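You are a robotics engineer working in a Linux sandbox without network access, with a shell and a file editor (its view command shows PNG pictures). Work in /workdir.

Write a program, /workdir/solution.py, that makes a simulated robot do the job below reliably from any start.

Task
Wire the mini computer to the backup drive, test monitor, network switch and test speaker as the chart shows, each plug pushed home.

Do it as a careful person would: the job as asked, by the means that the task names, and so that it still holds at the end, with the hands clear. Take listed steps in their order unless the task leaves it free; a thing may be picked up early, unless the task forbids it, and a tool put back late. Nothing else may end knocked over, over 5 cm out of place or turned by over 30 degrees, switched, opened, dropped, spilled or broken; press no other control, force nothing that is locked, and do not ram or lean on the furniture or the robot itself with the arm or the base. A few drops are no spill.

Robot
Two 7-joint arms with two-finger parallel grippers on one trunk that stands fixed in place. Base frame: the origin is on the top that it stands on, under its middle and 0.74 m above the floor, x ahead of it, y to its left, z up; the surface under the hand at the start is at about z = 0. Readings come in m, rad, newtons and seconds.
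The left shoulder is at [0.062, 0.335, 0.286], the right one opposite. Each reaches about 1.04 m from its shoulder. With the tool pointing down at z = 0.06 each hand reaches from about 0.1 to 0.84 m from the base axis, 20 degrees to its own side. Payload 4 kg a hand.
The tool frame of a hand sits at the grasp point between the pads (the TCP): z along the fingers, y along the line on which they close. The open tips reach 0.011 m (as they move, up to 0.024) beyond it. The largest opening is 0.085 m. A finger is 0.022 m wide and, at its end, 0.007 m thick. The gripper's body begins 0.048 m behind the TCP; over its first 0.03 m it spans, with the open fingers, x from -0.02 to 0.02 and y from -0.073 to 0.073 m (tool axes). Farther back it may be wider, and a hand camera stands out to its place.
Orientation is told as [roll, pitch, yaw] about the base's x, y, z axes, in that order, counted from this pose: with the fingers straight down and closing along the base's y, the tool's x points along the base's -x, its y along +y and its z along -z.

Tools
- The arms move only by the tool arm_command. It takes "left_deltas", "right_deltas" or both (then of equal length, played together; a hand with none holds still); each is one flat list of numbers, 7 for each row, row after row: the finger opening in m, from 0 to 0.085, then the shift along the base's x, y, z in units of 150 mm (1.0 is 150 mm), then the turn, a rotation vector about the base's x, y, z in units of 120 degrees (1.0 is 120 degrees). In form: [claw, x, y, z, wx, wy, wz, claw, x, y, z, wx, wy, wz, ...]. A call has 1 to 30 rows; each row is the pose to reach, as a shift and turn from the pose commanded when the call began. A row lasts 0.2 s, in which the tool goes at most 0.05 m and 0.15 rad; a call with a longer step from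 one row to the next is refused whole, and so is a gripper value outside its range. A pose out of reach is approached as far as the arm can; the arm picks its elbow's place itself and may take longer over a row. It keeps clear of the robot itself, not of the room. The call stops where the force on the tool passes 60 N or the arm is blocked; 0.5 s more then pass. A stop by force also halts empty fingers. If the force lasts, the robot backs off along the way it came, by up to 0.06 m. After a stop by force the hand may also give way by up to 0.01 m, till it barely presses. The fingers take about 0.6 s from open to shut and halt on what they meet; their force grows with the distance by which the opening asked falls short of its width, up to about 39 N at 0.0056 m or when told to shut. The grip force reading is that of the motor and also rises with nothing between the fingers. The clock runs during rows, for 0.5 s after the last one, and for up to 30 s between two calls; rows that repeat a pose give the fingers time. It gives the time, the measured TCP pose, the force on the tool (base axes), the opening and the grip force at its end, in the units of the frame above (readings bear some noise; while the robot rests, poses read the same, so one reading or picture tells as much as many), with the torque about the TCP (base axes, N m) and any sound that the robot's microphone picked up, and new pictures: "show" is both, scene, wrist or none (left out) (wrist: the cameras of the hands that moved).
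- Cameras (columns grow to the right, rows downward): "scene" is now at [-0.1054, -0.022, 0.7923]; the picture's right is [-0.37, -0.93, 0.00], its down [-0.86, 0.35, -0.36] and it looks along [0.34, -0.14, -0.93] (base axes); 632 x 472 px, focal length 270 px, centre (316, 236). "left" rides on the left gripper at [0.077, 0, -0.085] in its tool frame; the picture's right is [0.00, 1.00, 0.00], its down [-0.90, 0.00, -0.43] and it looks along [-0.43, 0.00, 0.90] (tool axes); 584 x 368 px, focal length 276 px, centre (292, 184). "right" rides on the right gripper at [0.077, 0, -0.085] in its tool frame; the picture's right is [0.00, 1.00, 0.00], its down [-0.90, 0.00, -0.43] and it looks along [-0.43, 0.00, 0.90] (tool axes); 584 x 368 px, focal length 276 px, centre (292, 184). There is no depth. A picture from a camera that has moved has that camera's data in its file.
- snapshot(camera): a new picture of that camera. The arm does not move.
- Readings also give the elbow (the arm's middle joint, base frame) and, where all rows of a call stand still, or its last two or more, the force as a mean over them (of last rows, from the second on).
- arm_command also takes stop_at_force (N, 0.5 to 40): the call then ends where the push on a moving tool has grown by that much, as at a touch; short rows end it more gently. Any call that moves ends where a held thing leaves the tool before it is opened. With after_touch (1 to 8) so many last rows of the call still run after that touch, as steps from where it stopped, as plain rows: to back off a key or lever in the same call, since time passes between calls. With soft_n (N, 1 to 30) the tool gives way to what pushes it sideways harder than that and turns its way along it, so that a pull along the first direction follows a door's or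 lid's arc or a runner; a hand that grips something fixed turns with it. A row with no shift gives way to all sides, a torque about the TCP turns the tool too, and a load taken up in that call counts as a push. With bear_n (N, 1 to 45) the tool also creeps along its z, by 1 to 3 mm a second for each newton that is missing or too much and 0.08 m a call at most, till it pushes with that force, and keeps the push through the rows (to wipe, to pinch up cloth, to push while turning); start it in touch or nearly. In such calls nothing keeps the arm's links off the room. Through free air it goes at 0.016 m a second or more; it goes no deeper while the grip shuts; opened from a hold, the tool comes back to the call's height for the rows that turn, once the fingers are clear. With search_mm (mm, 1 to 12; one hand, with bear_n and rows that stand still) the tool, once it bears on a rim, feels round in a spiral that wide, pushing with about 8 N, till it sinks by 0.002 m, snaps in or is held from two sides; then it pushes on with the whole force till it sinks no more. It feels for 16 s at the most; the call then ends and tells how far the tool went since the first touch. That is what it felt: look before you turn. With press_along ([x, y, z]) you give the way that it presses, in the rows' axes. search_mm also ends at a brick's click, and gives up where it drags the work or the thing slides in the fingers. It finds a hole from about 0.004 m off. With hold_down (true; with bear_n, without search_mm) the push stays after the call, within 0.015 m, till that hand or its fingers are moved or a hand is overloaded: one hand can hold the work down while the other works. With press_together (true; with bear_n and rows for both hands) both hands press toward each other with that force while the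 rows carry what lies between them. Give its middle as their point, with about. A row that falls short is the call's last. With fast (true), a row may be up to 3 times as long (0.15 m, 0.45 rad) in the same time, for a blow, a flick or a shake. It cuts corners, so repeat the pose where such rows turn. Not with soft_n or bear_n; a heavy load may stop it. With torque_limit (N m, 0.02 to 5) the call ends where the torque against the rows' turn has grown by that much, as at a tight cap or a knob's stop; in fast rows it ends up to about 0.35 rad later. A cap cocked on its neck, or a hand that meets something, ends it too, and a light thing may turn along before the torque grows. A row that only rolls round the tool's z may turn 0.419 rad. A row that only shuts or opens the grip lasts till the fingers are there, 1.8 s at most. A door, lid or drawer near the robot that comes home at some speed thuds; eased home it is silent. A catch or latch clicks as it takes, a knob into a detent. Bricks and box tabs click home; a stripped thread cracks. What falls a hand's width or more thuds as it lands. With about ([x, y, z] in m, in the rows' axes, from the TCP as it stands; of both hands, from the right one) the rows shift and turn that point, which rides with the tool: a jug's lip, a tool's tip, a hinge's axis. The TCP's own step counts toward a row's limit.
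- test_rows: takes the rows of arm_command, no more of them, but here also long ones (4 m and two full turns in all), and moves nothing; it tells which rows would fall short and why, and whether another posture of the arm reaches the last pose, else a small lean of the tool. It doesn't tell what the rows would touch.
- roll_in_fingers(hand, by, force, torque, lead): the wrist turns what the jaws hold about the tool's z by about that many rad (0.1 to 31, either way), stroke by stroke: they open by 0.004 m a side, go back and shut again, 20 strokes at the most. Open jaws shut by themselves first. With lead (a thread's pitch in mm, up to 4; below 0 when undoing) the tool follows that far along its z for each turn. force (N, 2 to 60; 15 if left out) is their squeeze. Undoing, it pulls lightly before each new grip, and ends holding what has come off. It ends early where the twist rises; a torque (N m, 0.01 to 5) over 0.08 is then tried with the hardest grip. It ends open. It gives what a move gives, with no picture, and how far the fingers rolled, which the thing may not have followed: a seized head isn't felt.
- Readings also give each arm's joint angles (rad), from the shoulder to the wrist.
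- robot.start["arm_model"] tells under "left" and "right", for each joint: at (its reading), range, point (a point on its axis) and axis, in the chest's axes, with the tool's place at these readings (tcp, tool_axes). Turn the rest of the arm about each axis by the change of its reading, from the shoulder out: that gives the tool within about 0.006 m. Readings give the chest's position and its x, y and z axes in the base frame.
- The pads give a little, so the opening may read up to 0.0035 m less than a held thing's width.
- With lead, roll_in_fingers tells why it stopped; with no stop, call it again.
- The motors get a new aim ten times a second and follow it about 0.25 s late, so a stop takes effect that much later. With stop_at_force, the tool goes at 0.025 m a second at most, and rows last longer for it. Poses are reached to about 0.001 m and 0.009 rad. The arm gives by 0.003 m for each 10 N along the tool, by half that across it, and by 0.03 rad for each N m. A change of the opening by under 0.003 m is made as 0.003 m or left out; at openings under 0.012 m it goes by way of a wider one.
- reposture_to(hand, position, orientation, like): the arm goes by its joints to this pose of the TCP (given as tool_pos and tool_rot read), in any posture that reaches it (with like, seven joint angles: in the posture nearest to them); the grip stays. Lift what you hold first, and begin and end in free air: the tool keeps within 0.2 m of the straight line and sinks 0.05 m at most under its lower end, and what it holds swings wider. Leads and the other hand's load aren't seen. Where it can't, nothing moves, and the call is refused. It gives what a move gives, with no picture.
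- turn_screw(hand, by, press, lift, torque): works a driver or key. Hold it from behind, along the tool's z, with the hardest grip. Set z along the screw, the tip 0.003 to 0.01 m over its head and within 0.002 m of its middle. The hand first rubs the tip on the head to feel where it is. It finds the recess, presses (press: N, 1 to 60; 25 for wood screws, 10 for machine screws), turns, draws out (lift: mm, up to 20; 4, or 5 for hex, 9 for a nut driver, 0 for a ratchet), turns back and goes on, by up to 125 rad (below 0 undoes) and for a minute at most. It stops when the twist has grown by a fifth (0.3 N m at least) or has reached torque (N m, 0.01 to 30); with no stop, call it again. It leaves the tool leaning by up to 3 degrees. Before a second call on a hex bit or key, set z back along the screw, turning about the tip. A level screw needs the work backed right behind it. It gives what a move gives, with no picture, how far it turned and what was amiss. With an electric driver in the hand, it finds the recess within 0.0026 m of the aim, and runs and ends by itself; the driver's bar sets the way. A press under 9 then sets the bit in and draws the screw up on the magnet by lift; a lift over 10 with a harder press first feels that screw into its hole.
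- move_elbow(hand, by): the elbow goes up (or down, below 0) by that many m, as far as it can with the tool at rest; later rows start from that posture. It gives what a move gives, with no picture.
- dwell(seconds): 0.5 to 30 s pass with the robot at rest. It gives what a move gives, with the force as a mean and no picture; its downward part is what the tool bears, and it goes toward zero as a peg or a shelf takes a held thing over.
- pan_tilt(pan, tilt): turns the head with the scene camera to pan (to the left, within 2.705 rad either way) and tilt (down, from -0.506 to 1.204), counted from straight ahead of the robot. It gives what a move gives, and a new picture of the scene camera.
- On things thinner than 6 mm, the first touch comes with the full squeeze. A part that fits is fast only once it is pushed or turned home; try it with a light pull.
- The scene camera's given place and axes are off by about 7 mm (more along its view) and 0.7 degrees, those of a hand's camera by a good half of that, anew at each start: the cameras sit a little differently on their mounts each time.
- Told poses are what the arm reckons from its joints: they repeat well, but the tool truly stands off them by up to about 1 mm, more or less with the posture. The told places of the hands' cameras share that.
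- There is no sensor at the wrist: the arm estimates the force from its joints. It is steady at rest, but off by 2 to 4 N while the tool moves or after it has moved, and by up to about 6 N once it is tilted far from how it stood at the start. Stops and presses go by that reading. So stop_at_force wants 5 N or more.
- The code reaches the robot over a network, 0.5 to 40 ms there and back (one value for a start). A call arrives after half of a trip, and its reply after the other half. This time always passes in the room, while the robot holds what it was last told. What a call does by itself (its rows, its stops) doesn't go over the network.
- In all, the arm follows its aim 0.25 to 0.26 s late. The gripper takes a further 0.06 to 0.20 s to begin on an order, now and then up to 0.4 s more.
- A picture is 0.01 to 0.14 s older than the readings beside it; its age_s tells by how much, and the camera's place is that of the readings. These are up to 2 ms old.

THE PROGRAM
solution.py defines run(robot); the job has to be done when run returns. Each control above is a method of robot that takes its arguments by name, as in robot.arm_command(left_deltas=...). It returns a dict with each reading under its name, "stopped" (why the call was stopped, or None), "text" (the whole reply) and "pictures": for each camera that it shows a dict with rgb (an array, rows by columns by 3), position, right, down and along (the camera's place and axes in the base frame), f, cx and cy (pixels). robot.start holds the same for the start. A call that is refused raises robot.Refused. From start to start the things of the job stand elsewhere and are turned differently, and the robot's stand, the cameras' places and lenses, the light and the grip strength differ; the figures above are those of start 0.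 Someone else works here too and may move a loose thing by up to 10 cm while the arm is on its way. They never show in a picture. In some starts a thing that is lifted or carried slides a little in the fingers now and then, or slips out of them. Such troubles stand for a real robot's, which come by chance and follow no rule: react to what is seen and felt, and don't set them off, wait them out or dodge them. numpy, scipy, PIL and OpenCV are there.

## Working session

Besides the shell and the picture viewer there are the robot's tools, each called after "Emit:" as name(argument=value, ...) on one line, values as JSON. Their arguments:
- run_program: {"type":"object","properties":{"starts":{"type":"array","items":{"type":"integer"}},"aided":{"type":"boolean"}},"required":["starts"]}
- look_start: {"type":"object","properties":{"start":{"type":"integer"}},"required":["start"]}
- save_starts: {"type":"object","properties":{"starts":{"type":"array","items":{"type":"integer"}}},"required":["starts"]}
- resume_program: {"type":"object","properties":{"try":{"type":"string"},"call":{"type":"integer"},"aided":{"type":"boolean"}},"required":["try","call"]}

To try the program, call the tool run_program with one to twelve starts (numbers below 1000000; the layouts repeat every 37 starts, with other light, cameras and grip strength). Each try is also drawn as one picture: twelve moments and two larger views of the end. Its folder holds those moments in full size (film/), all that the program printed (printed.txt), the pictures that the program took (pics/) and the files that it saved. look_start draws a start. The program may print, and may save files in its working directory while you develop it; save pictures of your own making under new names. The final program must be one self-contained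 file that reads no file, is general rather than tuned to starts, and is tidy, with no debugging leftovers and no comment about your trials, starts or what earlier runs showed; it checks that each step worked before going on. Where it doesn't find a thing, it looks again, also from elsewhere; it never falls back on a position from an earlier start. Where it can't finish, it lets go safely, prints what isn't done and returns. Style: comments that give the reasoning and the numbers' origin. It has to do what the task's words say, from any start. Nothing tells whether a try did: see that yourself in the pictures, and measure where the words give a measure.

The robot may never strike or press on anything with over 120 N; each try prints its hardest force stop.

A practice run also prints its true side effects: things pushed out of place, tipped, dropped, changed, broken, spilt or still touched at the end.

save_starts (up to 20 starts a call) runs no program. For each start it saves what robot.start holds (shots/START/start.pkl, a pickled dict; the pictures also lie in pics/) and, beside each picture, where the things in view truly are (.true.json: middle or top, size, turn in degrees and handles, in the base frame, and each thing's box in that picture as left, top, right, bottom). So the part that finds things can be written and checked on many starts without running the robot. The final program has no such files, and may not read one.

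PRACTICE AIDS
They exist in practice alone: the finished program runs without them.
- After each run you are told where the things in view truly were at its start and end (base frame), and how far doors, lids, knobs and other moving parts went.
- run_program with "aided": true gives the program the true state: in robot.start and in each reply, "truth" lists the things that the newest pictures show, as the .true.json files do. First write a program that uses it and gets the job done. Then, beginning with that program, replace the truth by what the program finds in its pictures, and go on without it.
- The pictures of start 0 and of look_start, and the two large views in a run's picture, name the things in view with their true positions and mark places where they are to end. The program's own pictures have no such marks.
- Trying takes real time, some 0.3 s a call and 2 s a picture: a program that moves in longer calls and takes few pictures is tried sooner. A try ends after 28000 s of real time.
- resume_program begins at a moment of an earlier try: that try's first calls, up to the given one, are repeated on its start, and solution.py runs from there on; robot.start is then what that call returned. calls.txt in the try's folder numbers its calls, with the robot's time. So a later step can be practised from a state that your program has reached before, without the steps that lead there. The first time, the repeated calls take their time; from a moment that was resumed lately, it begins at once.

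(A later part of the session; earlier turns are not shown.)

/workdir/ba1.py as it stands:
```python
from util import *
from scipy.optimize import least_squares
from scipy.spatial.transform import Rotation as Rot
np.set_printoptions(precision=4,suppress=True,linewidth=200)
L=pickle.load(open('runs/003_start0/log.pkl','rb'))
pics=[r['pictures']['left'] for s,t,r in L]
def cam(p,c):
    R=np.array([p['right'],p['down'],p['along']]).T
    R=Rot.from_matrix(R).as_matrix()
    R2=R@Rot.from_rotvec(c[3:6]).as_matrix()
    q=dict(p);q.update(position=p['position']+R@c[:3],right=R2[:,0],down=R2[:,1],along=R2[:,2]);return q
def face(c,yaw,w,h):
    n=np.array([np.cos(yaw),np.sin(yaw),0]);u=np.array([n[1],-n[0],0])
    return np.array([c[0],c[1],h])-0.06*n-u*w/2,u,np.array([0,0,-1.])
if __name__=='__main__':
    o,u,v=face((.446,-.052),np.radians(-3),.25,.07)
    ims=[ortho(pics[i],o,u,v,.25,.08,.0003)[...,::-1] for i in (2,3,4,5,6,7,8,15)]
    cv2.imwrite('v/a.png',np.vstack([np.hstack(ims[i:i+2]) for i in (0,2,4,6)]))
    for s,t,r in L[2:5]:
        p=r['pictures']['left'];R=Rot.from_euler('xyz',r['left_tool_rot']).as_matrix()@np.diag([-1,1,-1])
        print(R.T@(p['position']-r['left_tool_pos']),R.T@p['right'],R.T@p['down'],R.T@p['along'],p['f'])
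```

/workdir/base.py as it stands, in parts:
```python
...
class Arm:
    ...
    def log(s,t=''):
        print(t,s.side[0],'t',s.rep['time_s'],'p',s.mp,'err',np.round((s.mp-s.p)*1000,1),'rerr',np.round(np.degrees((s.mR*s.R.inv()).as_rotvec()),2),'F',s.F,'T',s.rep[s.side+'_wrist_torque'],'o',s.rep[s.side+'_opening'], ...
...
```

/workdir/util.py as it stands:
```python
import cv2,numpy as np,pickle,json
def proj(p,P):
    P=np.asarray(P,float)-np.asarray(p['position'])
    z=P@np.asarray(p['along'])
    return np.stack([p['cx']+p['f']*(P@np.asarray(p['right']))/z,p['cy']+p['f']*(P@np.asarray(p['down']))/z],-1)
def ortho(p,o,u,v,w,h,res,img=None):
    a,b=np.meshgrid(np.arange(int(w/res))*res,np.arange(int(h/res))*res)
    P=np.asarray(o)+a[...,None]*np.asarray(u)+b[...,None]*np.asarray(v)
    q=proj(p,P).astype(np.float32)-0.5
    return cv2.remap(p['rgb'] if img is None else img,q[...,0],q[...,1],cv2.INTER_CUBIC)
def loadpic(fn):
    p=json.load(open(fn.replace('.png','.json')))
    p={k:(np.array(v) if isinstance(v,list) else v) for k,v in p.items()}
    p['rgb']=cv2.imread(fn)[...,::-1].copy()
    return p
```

```bash
cd /workdir; d=$(ls -d runs/* | tail -1); echo $d; cat $d/out.txt | cut -c1-200
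```

```text
runs/006_start0
down t 5.2 p [278.6 -93.4  26. ] err [-0.4 -0.   0.1] re [-0.   0.  -0.1] F [-1.   0.6 -1.4] T [-0.01, -0.2, 0.09] o 0.0267 0.1
grip t 7.1 p [278.6 -93.4  25.9] err [-0.4 -0.   0. ] re [-0.   0.  -0.1] F [-1.1  0.4 -1.4] T [0.02, -0.22, 0.09] o 0.0108 38.4
lift t 8.4 p [279.1 -93.7  60.9] err [ 0.1 -0.3  0. ] re [-0.   0.  -0.1] F [ 1.4  0.3 -0.7] T [-0.01, 0.16, -0.06] o 0.0108 38.6
green 1 0 0 0 from [-3.8  1.3 -0. ] to [ 7.7 -0.4 -0.1] F [-7.3  0.   1.8] T [-0.21, -0.22, -0.06] [[0.37, -0.066, 0.036]]
green -1 0 0 0 from [-3.6 -1.5  0.3] to [ 8.1 -0.3 -0.1] F [-6.4  3.2  2.1] T [-0.17, 0.21, 0.17] [[0.371, -0.066, 0.036]]
green 2 0 0 0 from [-4.1  2.3 -0.4] to [ 7.6 -0.1  0.1] F [-5.7 -0.8  2.4] T [-0.16, -0.04, -0.03] [[0.37, -0.066, 0.036]]
green -2 0 0 0 from [-4.4 -2.  -0.4] to [ 8.1 -0.3  0.1] F [-6.6  4.3  4.1] T [0.01, -0.01, 0.14] [[0.371, -0.066, 0.036]]
green 3 0 0 0 from [-3.8  3.2 -0. ] to [ 0.4  2.5 -0.9] F [-17.9   4.    6.6] T [-0.17, 0.02, 0.12] [[0.363, -0.063, 0.036]]
green 0 1 0 0 from [-3.9  0.2  0.1] to [ 8.  -0.4 -0.1] F [-7.2 -1.6  0.1] T [0.25, -0.06, 0.01] [[0.37, -0.066, 0.036]]
green 0 -1 0 0 from [-3.8  0.5 -1.4] to [ 1.5 -0.4 -0.7] F [-15.9   3.5   5.5] T [0.04, 0.0, 0.12] [[0.364, -0.066, 0.036]]
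green 0 2 0 0 from [-4.   0.5  2.1] to [ 7.9 -0.3 -0.1] F [-5.5  0.  -2.5] T [-0.11, 0.04, 0.16] [[0.37, -0.066, 0.036]]
green 0 -2 0 0 from [-4.1  0.5 -2.2] to [ 0.7  0.2 -1.9] F [-16.6   3.6   6. ] T [0.03, 0.12, -0.04] [[0.363, -0.065, 0.035]]
green 0 3 0 0 from [-3.7 -0.2  3. ] to [ 6.9 -0.2 -0.1] F [-5.6  0.7 -4.1] T [-0.24, 0.03, -0.06] [[0.369, -0.066, 0.036]]
green 0 0 5 0 from [-3.9 -0.1 -0. ] to [ 7.4 -0.2 -0.1] F [-6.6  2.9  1.3] T [-0.04, 0.06, -0.05] [[0.37, -0.068, 0.036]]
  stuck [-4.5  1.5  0.2] [ 9.8 -0.2 -5.4]
[-21.7   0.    0.2] [ 0.6 -1.1  0.2]
green 0 0 0 6 from [-9.   0.3  0.1] to [-1.1 -1.3 -0.1] F [-18.9   2.7   5.1] T [0.02, 0.31, 0.14] [[0.361, -0.066, 0.034]]
green 0 0 0 -6 from [-6.5 -0.  -0.2] to [-0.  -1.3 -1.5] F [-15.9   0.9   2.4] T [0.04, -0.13, 0.02] [[0.362, -0.067, 0.038]]
   # ['heard: snap']
green 0 0 0 0 from [-5.3  0.4 -0.7] to [ 3.7  0.3 -0.7] F [-12.7   4.    4.8] T [-0.09, 0.02, 0.19] [[0.366, -0.065, 0.036]]
[16.3 -1.9 -0.9] [-16.3   1.5   0.4]
     green plug [0.378, -0.068, 0.036] -93.0 91 [0.03, 0.042]
     green plug [0.332, -0.425, 0.006] -101.0 90 [0.0, 0.011]
     mini computer [0.447, -0.053, 0.032] -92.0 0 [0.0, 0.064]
down t 95.1 p [ 274.5 -153.4   25.7] err [-0.  -0.1 -0.2] re [ 0.   0.2 -0.1] F [-1.8  0.8  0.5] T [-0.04, -0.3, 0.1] o 0.03 0.0
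grip t 97.0 p [ 274.5 -153.4   25.8] err [-0.  -0.1 -0.1] re [-0.1  0.2 -0.1] F [-1.7  0.4  0.7] T [-0.01, -0.29, 0.09] o 0.0141 38.7
lift t 98.3 p [ 274.8 -153.4   61.5] err [ 0.3 -0.1  0.6] re [-0.1  0.2 -0.1] F [-0.3  0.3 -0.4] T [0.03, -0.06, 0.06] o 0.0141 39.1
yellow 1 0 0 0 from [-3.7  1.4 -0.4] to [ 4.5 -1.  -0.1] F [-11.2  -0.1   2.4] T [0.15, -0.12, 0.08] [[0.365, -0.137, 0.036]]
yellow -1 0 0 0 from [-4.4 -1.3 -0.4] to [ 9.  -2.4 -0.4] F [-4.7 -0.2 -0.3] T [-0.04, -0.08, -0.04] [[0.369, -0.138, 0.036]]
yellow 2 0 0 0 from [-4.1  1.8 -0.3] to [ 4.4  1.7 -1.1] F [-9.6  1.2  2.2] T [0.06, 0.02, 0.1] [[0.365, -0.134, 0.035]]
yellow -2 0 0 0 from [-4.1 -2.2 -0.5] to [ 8.4 -2.8 -0.1] F [-5.7 -0.5  1.7] T [0.14, -0.28, -0.09] [[0.368, -0.139, 0.036]]
yellow 3 0 0 0 from [-4.4  3.5 -0.1] to [ 4.4  2.9 -1. ] F [-10.    1.9   3. ] T [0.1, -0.02, 0.07] [[0.365, -0.133, 0.035]]
yellow 0 1 0 0 from [-4.5 -0.2  0.8] to [ 4.3 -0.4  0.4] F [-10.6   2.1   1.6] T [0.01, 0.02, 0.13] [[0.365, -0.136, 0.037]]
yellow 0 -1 0 0 from [-3.7  0.3 -1.4] to [ 4.5 -0.9 -2. ] F [-10.6   1.7   1.6] T [0.04, -0.15, 0.08] [[0.365, -0.137, 0.034]]
yellow 0 2 0 0 from [-4.1  0.1  2.3] to [ 4.6 -0.8  1.3] F [-11.2   0.8   2.8] T [0.28, -0.18, 0.02] [[0.365, -0.137, 0.038]]
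yellow 0 -2 0 0 from [-4.  -0.4 -1.9] to [ 9.3 -2.8 -0.7] F [-3.2 -0.7  2.3] T [-0.1, -0.03, 0.0] [[0.369, -0.139, 0.035]]
yellow 0 3 0 0 from [-4.4  0.2  3.3] to [ 5.4 -0.6  2.7] F [-9.5  3.   2.7] T [-0.14, -0.08, 0.05] [[0.366, -0.136, 0.039]]
yellow 0 0 5 0 from [-4.  -0.1 -0.1] to [ 5.9 -0.4  0.3] F [-6.8  2.4  2.5] T [-0.14, 0.16, -0.01] [[0.366, -0.138, 0.037]]
yellow 0 0 0 6 from [-3.8 -0.7 -0.2] to [ 5.5 -0.8 -0.3] F [-8.8  0.8  2.1] T [0.19, -0.01, 0.17] [[0.366, -0.137, 0.034]]
yellow 0 0 0 -6 from [-4.3 -0.1 -0.3] to [ 5.4 -0.2  0.1] F [-8.   0.1  3.3] T [0.3, -0.04, 0.03] [[0.366, -0.136, 0.039]]
yellow 0 0 0 0 from [-3.7 -0.1  0.4] to [ 5.4 -0.7 -0.9] F [-8.9  1.8  1.7] T [0.07, -0.12, 0.01] [[0.366, -0.136, 0.036]]
[16.  -2.5 -0.7] [-11.    0.2   0.1]
     yellow plug [0.367, -0.155, 0.007] -113.0 90 [0.0, 0.013]
     yellow plug [0.276, -0.3, 0.007] -134.0 90 [0.0, 0.013]
     mini computer [0.455, -0.053, 0.032] -88.0 0 [0.0, 0.064]
down t 183.1 p [305.3 -11.2  25.9] err [-0.2 -0.2  0. ] re [ 0.  -0.1 -0.1] F [-0.6 -0.2  1.6] T [0.03, -0.05, 0.06] o 0.0369 0.0
grip t 185.0 p [305.3 -11.1  26. ] err [-0.2 -0.1  0.1] re [ 0.  -0.1 -0.1] F [-0.6 -0.1  1.9] T [0.04, -0.05, 0.06] o 0.0207 38.9
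lift t 186.3 p [305.3 -10.3  60.8] err [-0.2  0.7 -0.1] re [ 0.  -0.1 -0.1] F [-2.4  1.1  0.3] T [-0.2, -0.34, 0.07] o 0.0207 38.8
red 1 0 0 0 from [-4.2  1.5 -0.5] to [ 6.9  1.  -0.8] F [-7.7  0.1  2.3] T [0.07, -0.07, 0.05] [[0.374, -0.025, 0.036]]
red -1 0 0 0 from [-4.1 -0.9  0. ] to [ 6.8 -1.4 -0.5] F [-7.7  1.6  0.6] T [-0.06, -0.06, 0.05] [[0.374, -0.027, 0.036]]
red 2 0 0 0 from [-4.4  1.6 -0.3] to [ 6.9  1.6 -0.7] F [-6.9  1.4  1.5] T [-0.17, 0.08, 0.05] [[0.374, -0.025, 0.036]]
red -2 0 0 0 from [-4.3 -1.5 -0.1] to [ 6.9 -2.8 -0.2] F [-7.  -0.4  2.4] T [0.11, -0.15, 0.09] [[0.374, -0.029, 0.036]]
red 3 0 0 0 from [-4.1  2.6  0.3] to [ 6.4  2.7 -0.5] F [-5.6  0.3  4.4] T [0.13, 0.36, 0.06] [[0.374, -0.023, 0.036]]
red 0 1 0 0 from [-4.3  0.1  1.2] to [ 6.9 -0.2  0.1] F [-8.2  1.9  3.1] T [-0.06, -0.14, 0.04] [[0.374, -0.026, 0.037]]
red 0 -1 0 0 from [-4.1  0.3 -1.3] to [ 6.9 -0.2 -1.9] F [-7.4  1.1  0.9] T [0.04, 0.05, 0.05] [[0.374, -0.026, 0.034]]
red 0 2 0 0 from [-4.3  0.1  1.5] to [ 6.8 -0.3  1.4] F [-8.1  0.3  0.7] T [0.1, -0.11, 0.18] [[0.374, -0.026, 0.038]]
red 0 -2 0 0 from [-4.  -0.4 -1.9] to [ 7.1 -0.1 -2.6] F [-6.4  1.4 -0.8] T [0.04, 0.12, 0.15] [[0.374, -0.026, 0.034]]
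red 0 3 0 0 from [-3.9  0.2  3. ] to [ 6.9 -0.2  1.8] F [-8.2 -0.1  2.5] T [0.16, -0.08, 0.03] [[0.374, -0.026, 0.038]]
red 0 0 5 0 from [-4.   0.1 -0.1] to [ 7.5 -0.1 -0.5] F [-6.1  1.7  3.3] T [-0.08, 0.01, 0.01] [[0.375, -0.028, 0.036]]
red 0 0 0 6 from [-3.5 -0.2  0.4] to [ 6.9 -0.5 -0.5] F [-7.8  2.8  1.2] T [-0.29, 0.07, 0.03] [[0.374, -0.027, 0.034]]
red 0 0 0 -6 from [-3.5  0.  -0.1] to [ 6.9 -0.8 -0.3] F [-7.9  2.4  1.2] T [-0.18, -0.24, 0.04] [[0.374, -0.027, 0.038]]
red 0 0 0 0 from [-4.2  0.   0. ] to [ 7.  -0.4 -0.9] F [-5.8  0.   2.7] T [0.1, 0.26, 0.04] [[0.374, -0.026, 0.035]]
[11.4  0.3 -1.9] [-14.1   2.4   1.7]
     red plug [0.373, -0.018, 0.006] -85.0 90 [0.0, 0.012]
     red plug [0.273, 0.3, 0.006] -76.0 90 [0.0, 0.012]
     mini computer [0.459, -0.053, 0.032] -90.0 0 [0.0, 0.064]
```

```bash
cd /workdir
cat > faces.py <<'E'
from ba1 import *
c=np.r_[np.array([-5.37-1.14,-.5+.12,-4.06-.44])/1000,np.radians([.087,-.123,.028])]
out=[]
for i,(x,y,yaw,w) in ((5,(.4459,-.052,-3,.232)),(9,(.454,.125,-4,.072)),(11,(.428,-.254,-1,.132)),(10,(.433,.296,6,.10)),(12,(.447,-.402,-11,.092))):
    p=cam(pics[i],c);o,u,v=face((x,y),np.radians(yaw),w+.008,.07)
    im=ortho(p,o,u,v,w+.008,.075,.0002)[...,::-1].copy();im=(255*(im/255.)**.65).astype(np.uint8)
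    for k in range(0,75,5):cv2.line(im,(0,k*5),(8 if k%10 else 16,k*5),(255,255,0),1)
    m=im.shape[1]//2
    for k in range(-120,121,10):cv2.line(im,(m+k*5,375),(m+k*5,365 if k else 355),(255,255,0),1)
    out.append(im)
a=np.hstack(out[:2]);b=np.hstack(out[2:]);W=max(a.shape[1],b.shape[1])
cv2.imwrite('v/a.png',np.vstack([np.pad(x,((0,0),(0,W-x.shape[1]),(0,0))) for x in(a,b)]))
E
python3 faces.py
```

```text
(no output)
```

View /workdir/v/a.png

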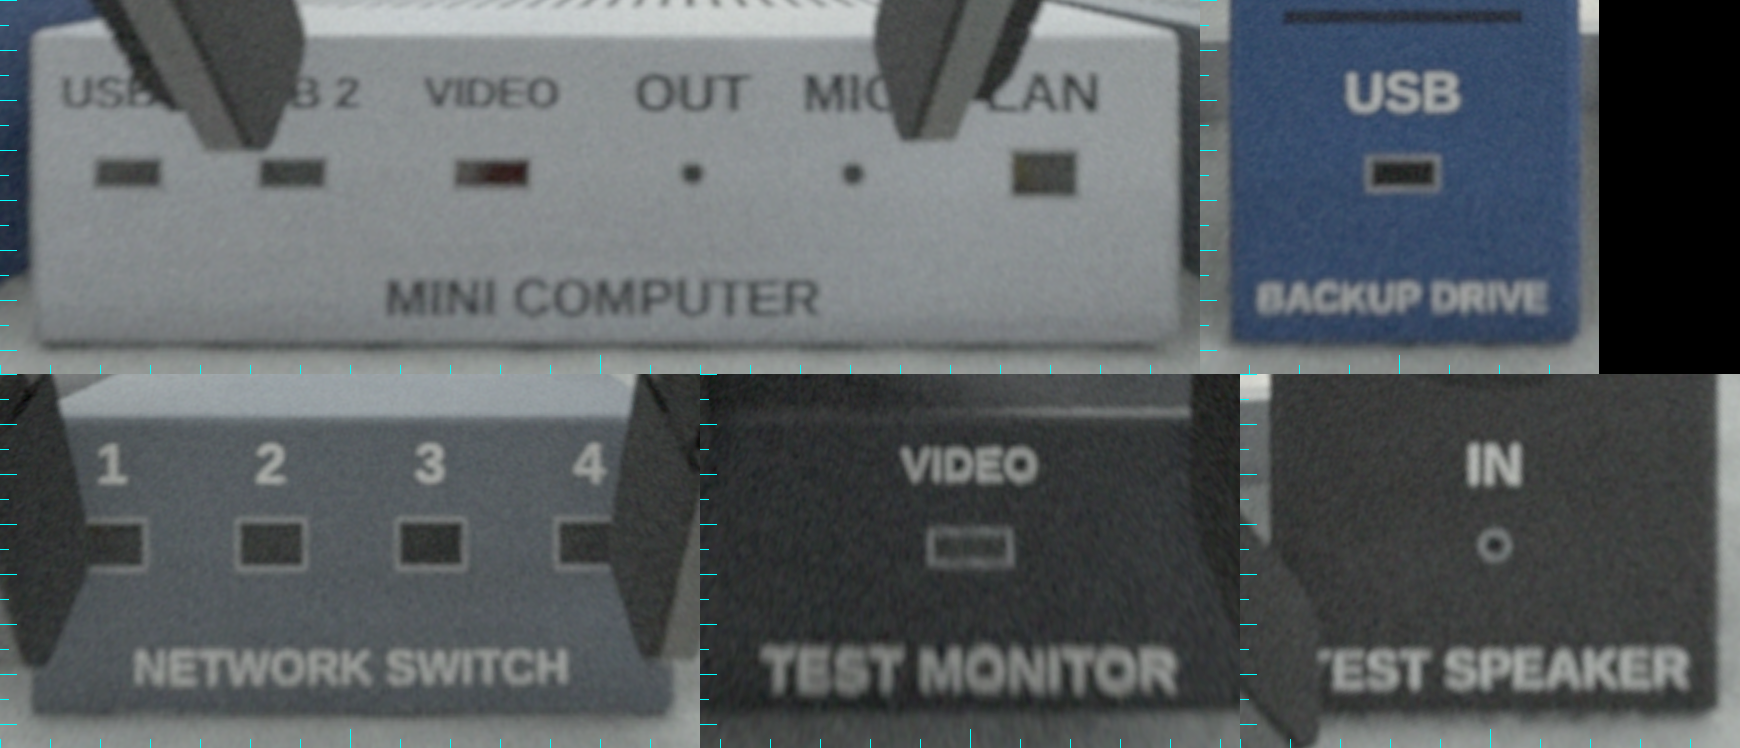

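```bash
cd /workdir
python3 -c "
import cv2,numpy as np,pickle
L=pickle.load(open('runs/006_start0/log.pkl','rb'))+pickle.load(open('runs/005_start0/log.pkl','rb'))
T=[t for s,t,r in L]
idx=[T.index(t) for t in ('pre_green','down_green','lift_green','home_green','lift_yellow','near')]
ims=[L[i][2]['pictures']['left']['rgb'][::-1,::-1,::-1][:260,130:450] for i in idx]
ims=[cv2.resize((255*(i/255.)**.7).astype(np.uint8),None,fx=1.6,fy=1.6,interpolation=cv2.INTER_CUBIC) for i in ims]
cv2.imwrite('v/a.png',np.vstack([np.hstack(ims[i:i+3]) for i in (0,3)]))"
```

```text
(no output)
```

View /workdir/v/a.png

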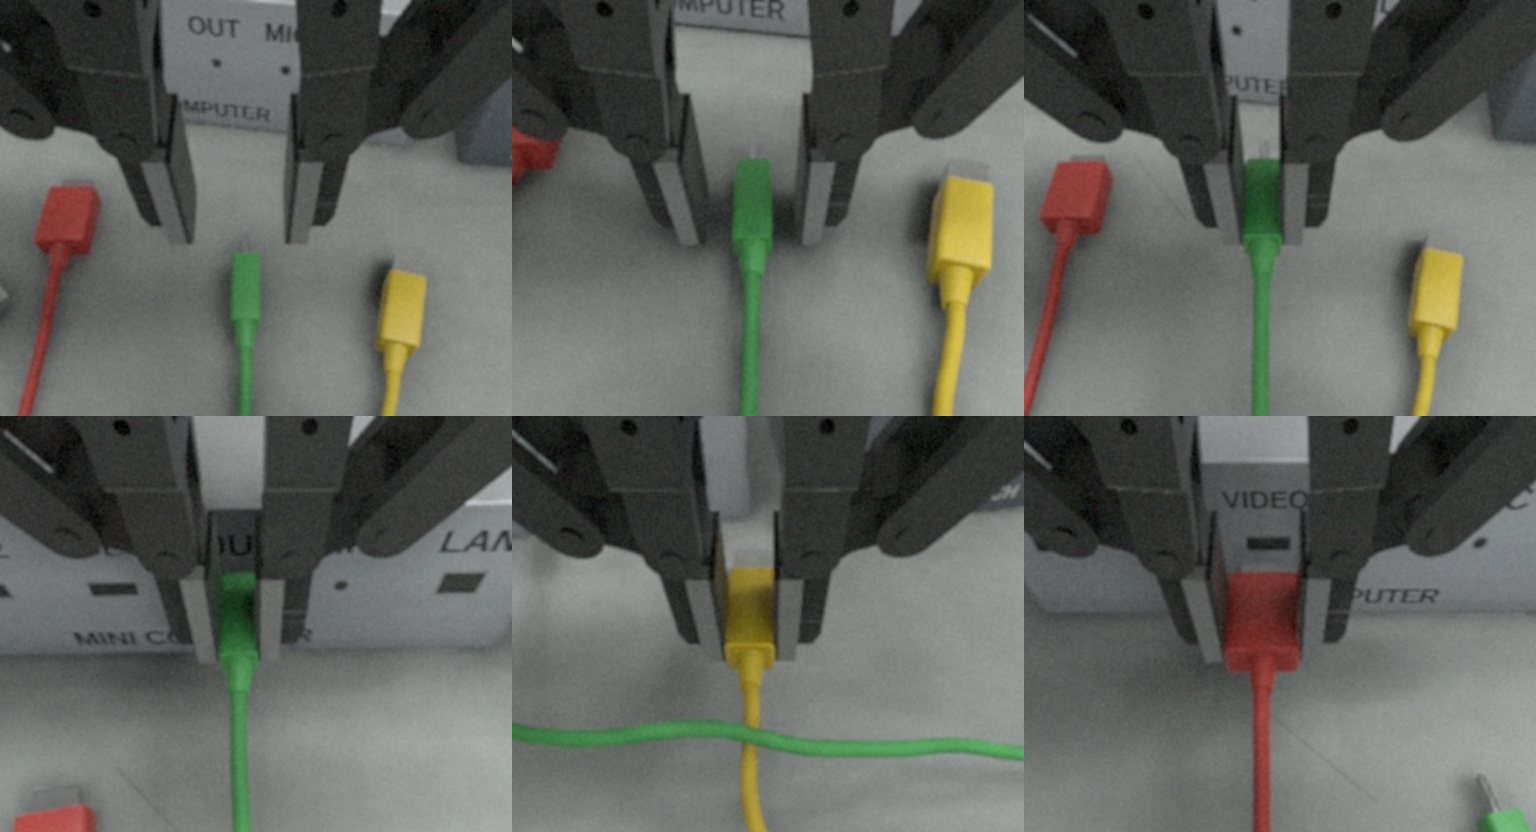

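```bash
cd /workdir && ls -la && cat base.py exp_common.py kin.py util.py
```

```text
total 10172
drwxr-xr-x  7 agent agent     4096 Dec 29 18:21 .
drwxr-xr-x 22 root  root      4096 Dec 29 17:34 ..
-rw-r--r--  1 agent agent     1161 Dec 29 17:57 ba1.py
-rw-r--r--  1 agent agent     2270 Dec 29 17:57 ba2.py
-rw-r--r--  1 agent agent     2807 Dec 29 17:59 ba3.py
-rw-r--r--  1 agent agent     4156 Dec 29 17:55 base.py
-rw-r--r--  1 agent agent      783 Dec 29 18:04 dims.py
-rw-r--r--  1 agent agent     1209 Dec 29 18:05 exp_common.py
-rw-r--r--  1 agent agent      809 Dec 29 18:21 faces.py
-rw-r--r--  1 agent agent     3185 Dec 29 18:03 fing.py
-rw-r--r--  1 agent agent      770 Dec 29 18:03 fing2.py
-rw-r--r--  1 agent agent     1880 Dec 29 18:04 fing3.py
-rw-r--r--  1 agent agent 10317608 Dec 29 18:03 fingers.pkl
-rw-r--r--  1 agent agent     1395 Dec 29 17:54 kin.py
-rw-r--r--  1 agent agent     1206 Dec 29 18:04 noise.py
drwxr-xr-x  2 agent agent     4096 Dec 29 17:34 pics
drwxr-xr-x  9 agent agent     4096 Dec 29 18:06 runs
drwxr-xr-x 22 agent agent     4096 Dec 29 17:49 shots
-rw-r--r--  1 agent agent     6868 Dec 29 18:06 solution.py
drwxr-xr-x  3 agent agent     4096 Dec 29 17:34 start0
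-rw-r--r--  1 agent agent      755 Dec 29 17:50 util.py
drwxr-xr-x  2 agent agent     4096 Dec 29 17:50 v
import numpy as np, cv2, pickle
from scipy.spatial.transform import Rotation as Rot
np.set_printoptions(precision=4,suppress=True,linewidth=200)
rad=np.radians
R0=np.diag([-1.,1.,-1.])
def rodr(a,t):
    K=np.array([[0,-a[2],a[1]],[a[2],0,-a[0]],[-a[1],a[0],0]])
    return np.eye(3)+np.sin(t)*K+(1-np.cos(t))*K@K
class Kin:
    def __init__(s,start,side):
        m=start['arm_model'][side];c=np.array(start['chest position']);A=np.array(start['chest axes']).T
        s.at=np.array(m['at']);s.lim=np.array(m['range']);s.pt=c+np.array(m['point'])@A.T
        s.ax=np.array(m['axis'])@A.T;s.ax/=np.linalg.norm(s.ax,axis=1)[:,None]
        s.tcp=c+A@np.array(m['tcp']);s.R=Rot.from_matrix(A@np.array(m['tool_axes']).T).as_matrix()
    def fk(s,q):
        R=np.eye(3);t=np.zeros(3);P=[];A=[]
        for i in range(7):
            P.append(R@s.pt[i]+t);A.append(R@s.ax[i])
            r=rodr(s.ax[i],q[i]-s.at[i]);t=t+R@(s.pt[i]-r@s.pt[i]);R=R@r
        return R@s.tcp+t,R@s.R,np.array(P),np.array(A)
    def ik(s,p,R,q,pref=None,n=60):
        q=np.array(q,float)
        for it in range(n):
            p0,R1,P,A=s.fk(q)
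            e=np.r_[p-p0,0.3*Rot.from_matrix(R@R1.T).as_rotvec()]
            J=np.vstack([np.cross(A,p0-P).T,0.3*A.T])
            Ji=J.T@np.linalg.inv(J@J.T+1e-4*np.eye(6))
            dq=Ji@e
            if pref is not None and it<n-15: dq+=(np.eye(7)-Ji@J)@(pref-q)*0.3
            q+=dq*min(1,0.4/max(1e-9,abs(dq).max()))
        return q,np.linalg.norm(e)
def ori(yaw=0,lean=0,roll=0):
    # lean>0: fingers point ahead (+x); degrees
    return Rot.from_euler('z',rad(yaw))*Rot.from_euler('x',rad(roll))*Rot.from_euler('y',-rad(lean))
LOG=[]
def dump():
    pickle.dump(LOG,open('log.pkl','wb'))
class Arm:
    def __init__(s,robot,side):
        s.r=robot;s.side=side;s.take(robot.start);s.p=s.mp.copy();s.R=s.mR;s.claw=min(0.085,robot.start[side+'_opening']);s.k=Kin(robot.start,side)
    def take(s,rep,tag=''):
        s.rep=rep;s.mp=np.array(rep[s.side+'_tool_pos']);s.mR=Rot.from_euler('xyz',rep[s.side+'_tool_rot']);s.F=np.array(rep[s.side+'_ft_force']);s.q=np.array(rep[s.side+'_joint angles'])
        if rep.get('pictures'):LOG.append((s.side,tag,rep))
    def go(s,p=None,R=None,claw=None,step=0.04,hold=0,tag='',**kw):
        p=s.p if p is None else np.array(p,float);R=s.R if R is None else R
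        if claw is not None:s.claw=claw
        while True:
            d=p-s.p;w=(R*s.R.inv()).as_rotvec()
            n=max(1,int(np.ceil(max(np.linalg.norm(d)/step,np.linalg.norm(w)/0.13))))
            m=min(n,30-hold);rows=[]
            for i in list(range(1,m+1))+[m]*hold:
                rows+=[s.claw,*(d*i/n/0.15),*(w*i/n/np.radians(120))]
            k=dict(kw)
            if m<n:k.pop('show',None)
            rep=s.r.arm_command(**{s.side+'_deltas':[float(x) for x in rows]},**k)
            s.take(rep,tag)
            s.p=s.p+d*m/n;s.R=Rot.from_rotvec(w*m/n)*s.R
            known=('time_s','left_','right_','chest','head','truth','left joints','right joints')
            extra=[l for l in rep['text'].split('\n') if not l.startswith(known)]
            if extra:print('   #',extra)
            if rep['stopped'] or 'out of reach' in rep['text']:
                print('   STOP',rep['stopped']);s.p=s.mp.copy();s.R=s.mR;break
            if m==n:break
        return rep
    def repost(s,p,R,like):
        q,e=s.k.ik(np.array(p),R.as_matrix()@R0,like,np.array(like))
        print('ik',q,e)
        rep=s.r.reposture_to(hand=s.side,position=list(map(float,p)),orientation=list(map(float,R.as_euler('xyz'))),like=list(map(float,q)))
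        s.take(rep);s.p=np.array(p,float);s.R=R
    def log(s,t=''):
        print(t,s.side[0],'t',s.rep['time_s'],'p',s.mp,'err',np.round((s.mp-s.p)*1000,1),'rerr',np.round(np.degrees((s.mR*s.R.inv()).as_rotvec()),2),'F',s.F,'T',s.rep[s.side+'_wrist_torque'],'o',s.rep[s.side+'_opening'],s.rep[s.side+'_gripper_force'],'q',s.q.round(2),'elb',np.round(s.rep[s.side+'_elbow'],2))
def things(rep,*names):
    for t in rep.get('truth',[]):
        if any(n in t['name'] for n in names) and 'yaw' in t: print('    ',t['name'],t['centre'],t['yaw'],t['tilt'],t['foot_top_z'])
OUT=open('out.txt','w')
_p=print
def print(*a,**k):_p(*a,file=OUT,flush=True)
TIP={'white':.009,'red':.009,'yellow':.013,'green':.014};HH={'white':.011,'red':.012,'yellow':.013,'green':.011};WW={'white':.017,'red':.021,'yellow':.014,'green':.011}
def fw(yaw):return np.array([np.cos(rad(yaw)),np.sin(rad(yaw)),0])
def lf(yaw):return fw(yaw+90)
UP=np.array([0,0,1.])
def short(A,t=''):
    s=A.side;print(t,'t',A.rep['time_s'],'p',(A.mp*1000).round(1),'err',np.round((A.mp-A.p)*1000,1),'re',np.round(np.degrees((A.mR*A.R.inv()).as_rotvec()),1),'F',A.F,'T',A.rep[s+'_wrist_torque'],'o',A.rep[s+'_opening'],A.rep[s+'_gripper_force'])
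def pick(A,col,c,yaw,lean,back=.017):
    sh=np.array([c[0],c[1],HH[col]/2])+fw(yaw)*(.015-TIP[col]/2)
    R=ori(yaw,lean);z=R.apply([0,0,-1])
    tip=sh-fw(yaw)*back;tip[2]=.001+.011*np.sin(rad(abs(lean)))
    p=tip-z*.024
    A.go(p+[0,0,.05],R,claw=WW[col]+.016,hold=2,show='wrist',tag='pre_'+col)
    A.go(p,step=.015,hold=1,show='wrist',tag='down_'+col);short(A,'down')
    A.go(claw=0,hold=4,show='wrist',tag='grip_'+col);short(A,'grip')
    off=A.mR.inv().apply(sh-A.mp)
    A.go(p+[0,0,.035],step=.015,hold=1,show='wrist',tag='lift_'+col);short(A,'lift')
    return off
import numpy as np
from scipy.spatial.transform import Rotation as Rot
R0=np.diag([-1.,1.,-1.])
def rodr(a,t):
    K=np.array([[0,-a[2],a[1]],[a[2],0,-a[0]],[-a[1],a[0],0]])
    return np.eye(3)+np.sin(t)*K+(1-np.cos(t))*K@K
class Kin:
    def __init__(s,start,side):
        m=start['arm_model'][side];c=np.array(start['chest position']);A=np.array(start['chest axes']).T
        s.at=np.array(m['at']);s.lim=np.array(m['range']);s.pt=c+np.array(m['point'])@A.T
        s.ax=np.array(m['axis'])@A.T;s.ax/=np.linalg.norm(s.ax,axis=1)[:,None]
        s.tcp=c+A@np.array(m['tcp']);s.R=Rot.from_matrix(A@np.array(m['tool_axes']).T).as_matrix()
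    def fk(s,q):
        R=np.eye(3);t=np.zeros(3);P=[];A=[]
        for i in range(7):
            P.append(R@s.pt[i]+t);A.append(R@s.ax[i])
            r=rodr(s.ax[i],q[i]-s.at[i]);t=t+R@(s.pt[i]-r@s.pt[i]);R=R@r
        return R@s.tcp+t,R@s.R,np.array(P),np.array(A)
    def ik(s,p,R,q,pref=None,n=60):
        q=np.array(q,float)
        for it in range(n):
            p0,R1,P,A=s.fk(q)
            e=np.r_[p-p0,0.3*Rot.from_matrix(R@R1.T).as_rotvec()]
            J=np.vstack([np.cross(A,p0-P).T,0.3*A.T])
            Ji=J.T@np.linalg.inv(J@J.T+1e-4*np.eye(6))
            dq=Ji@e
            if pref is not None and it<n-15: dq+=(np.eye(7)-Ji@J)@(pref-q)*0.3
            q+=dq*min(1,0.4/max(1e-9,abs(dq).max()))
        return q,np.linalg.norm(e)
import cv2,numpy as np,pickle,json
def proj(p,P):
    P=np.asarray(P,float)-np.asarray(p['position'])
    z=P@np.asarray(p['along'])
    return np.stack([p['cx']+p['f']*(P@np.asarray(p['right']))/z,p['cy']+p['f']*(P@np.asarray(p['down']))/z],-1)
def ortho(p,o,u,v,w,h,res,img=None):
    a,b=np.meshgrid(np.arange(int(w/res))*res,np.arange(int(h/res))*res)
    P=np.asarray(o)+a[...,None]*np.asarray(u)+b[...,None]*np.asarray(v)
    q=proj(p,P).astype(np.float32)-0.5
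    return cv2.remap(p['rgb'] if img is None else img,q[...,0],q[...,1],cv2.INTER_CUBIC)
def loadpic(fn):
    p=json.load(open(fn.replace('.png','.json')))
    p={k:(np.array(v) if isinstance(v,list) else v) for k,v in p.items()}
    p['rgb']=cv2.imread(fn)[...,::-1].copy()
    return p
```

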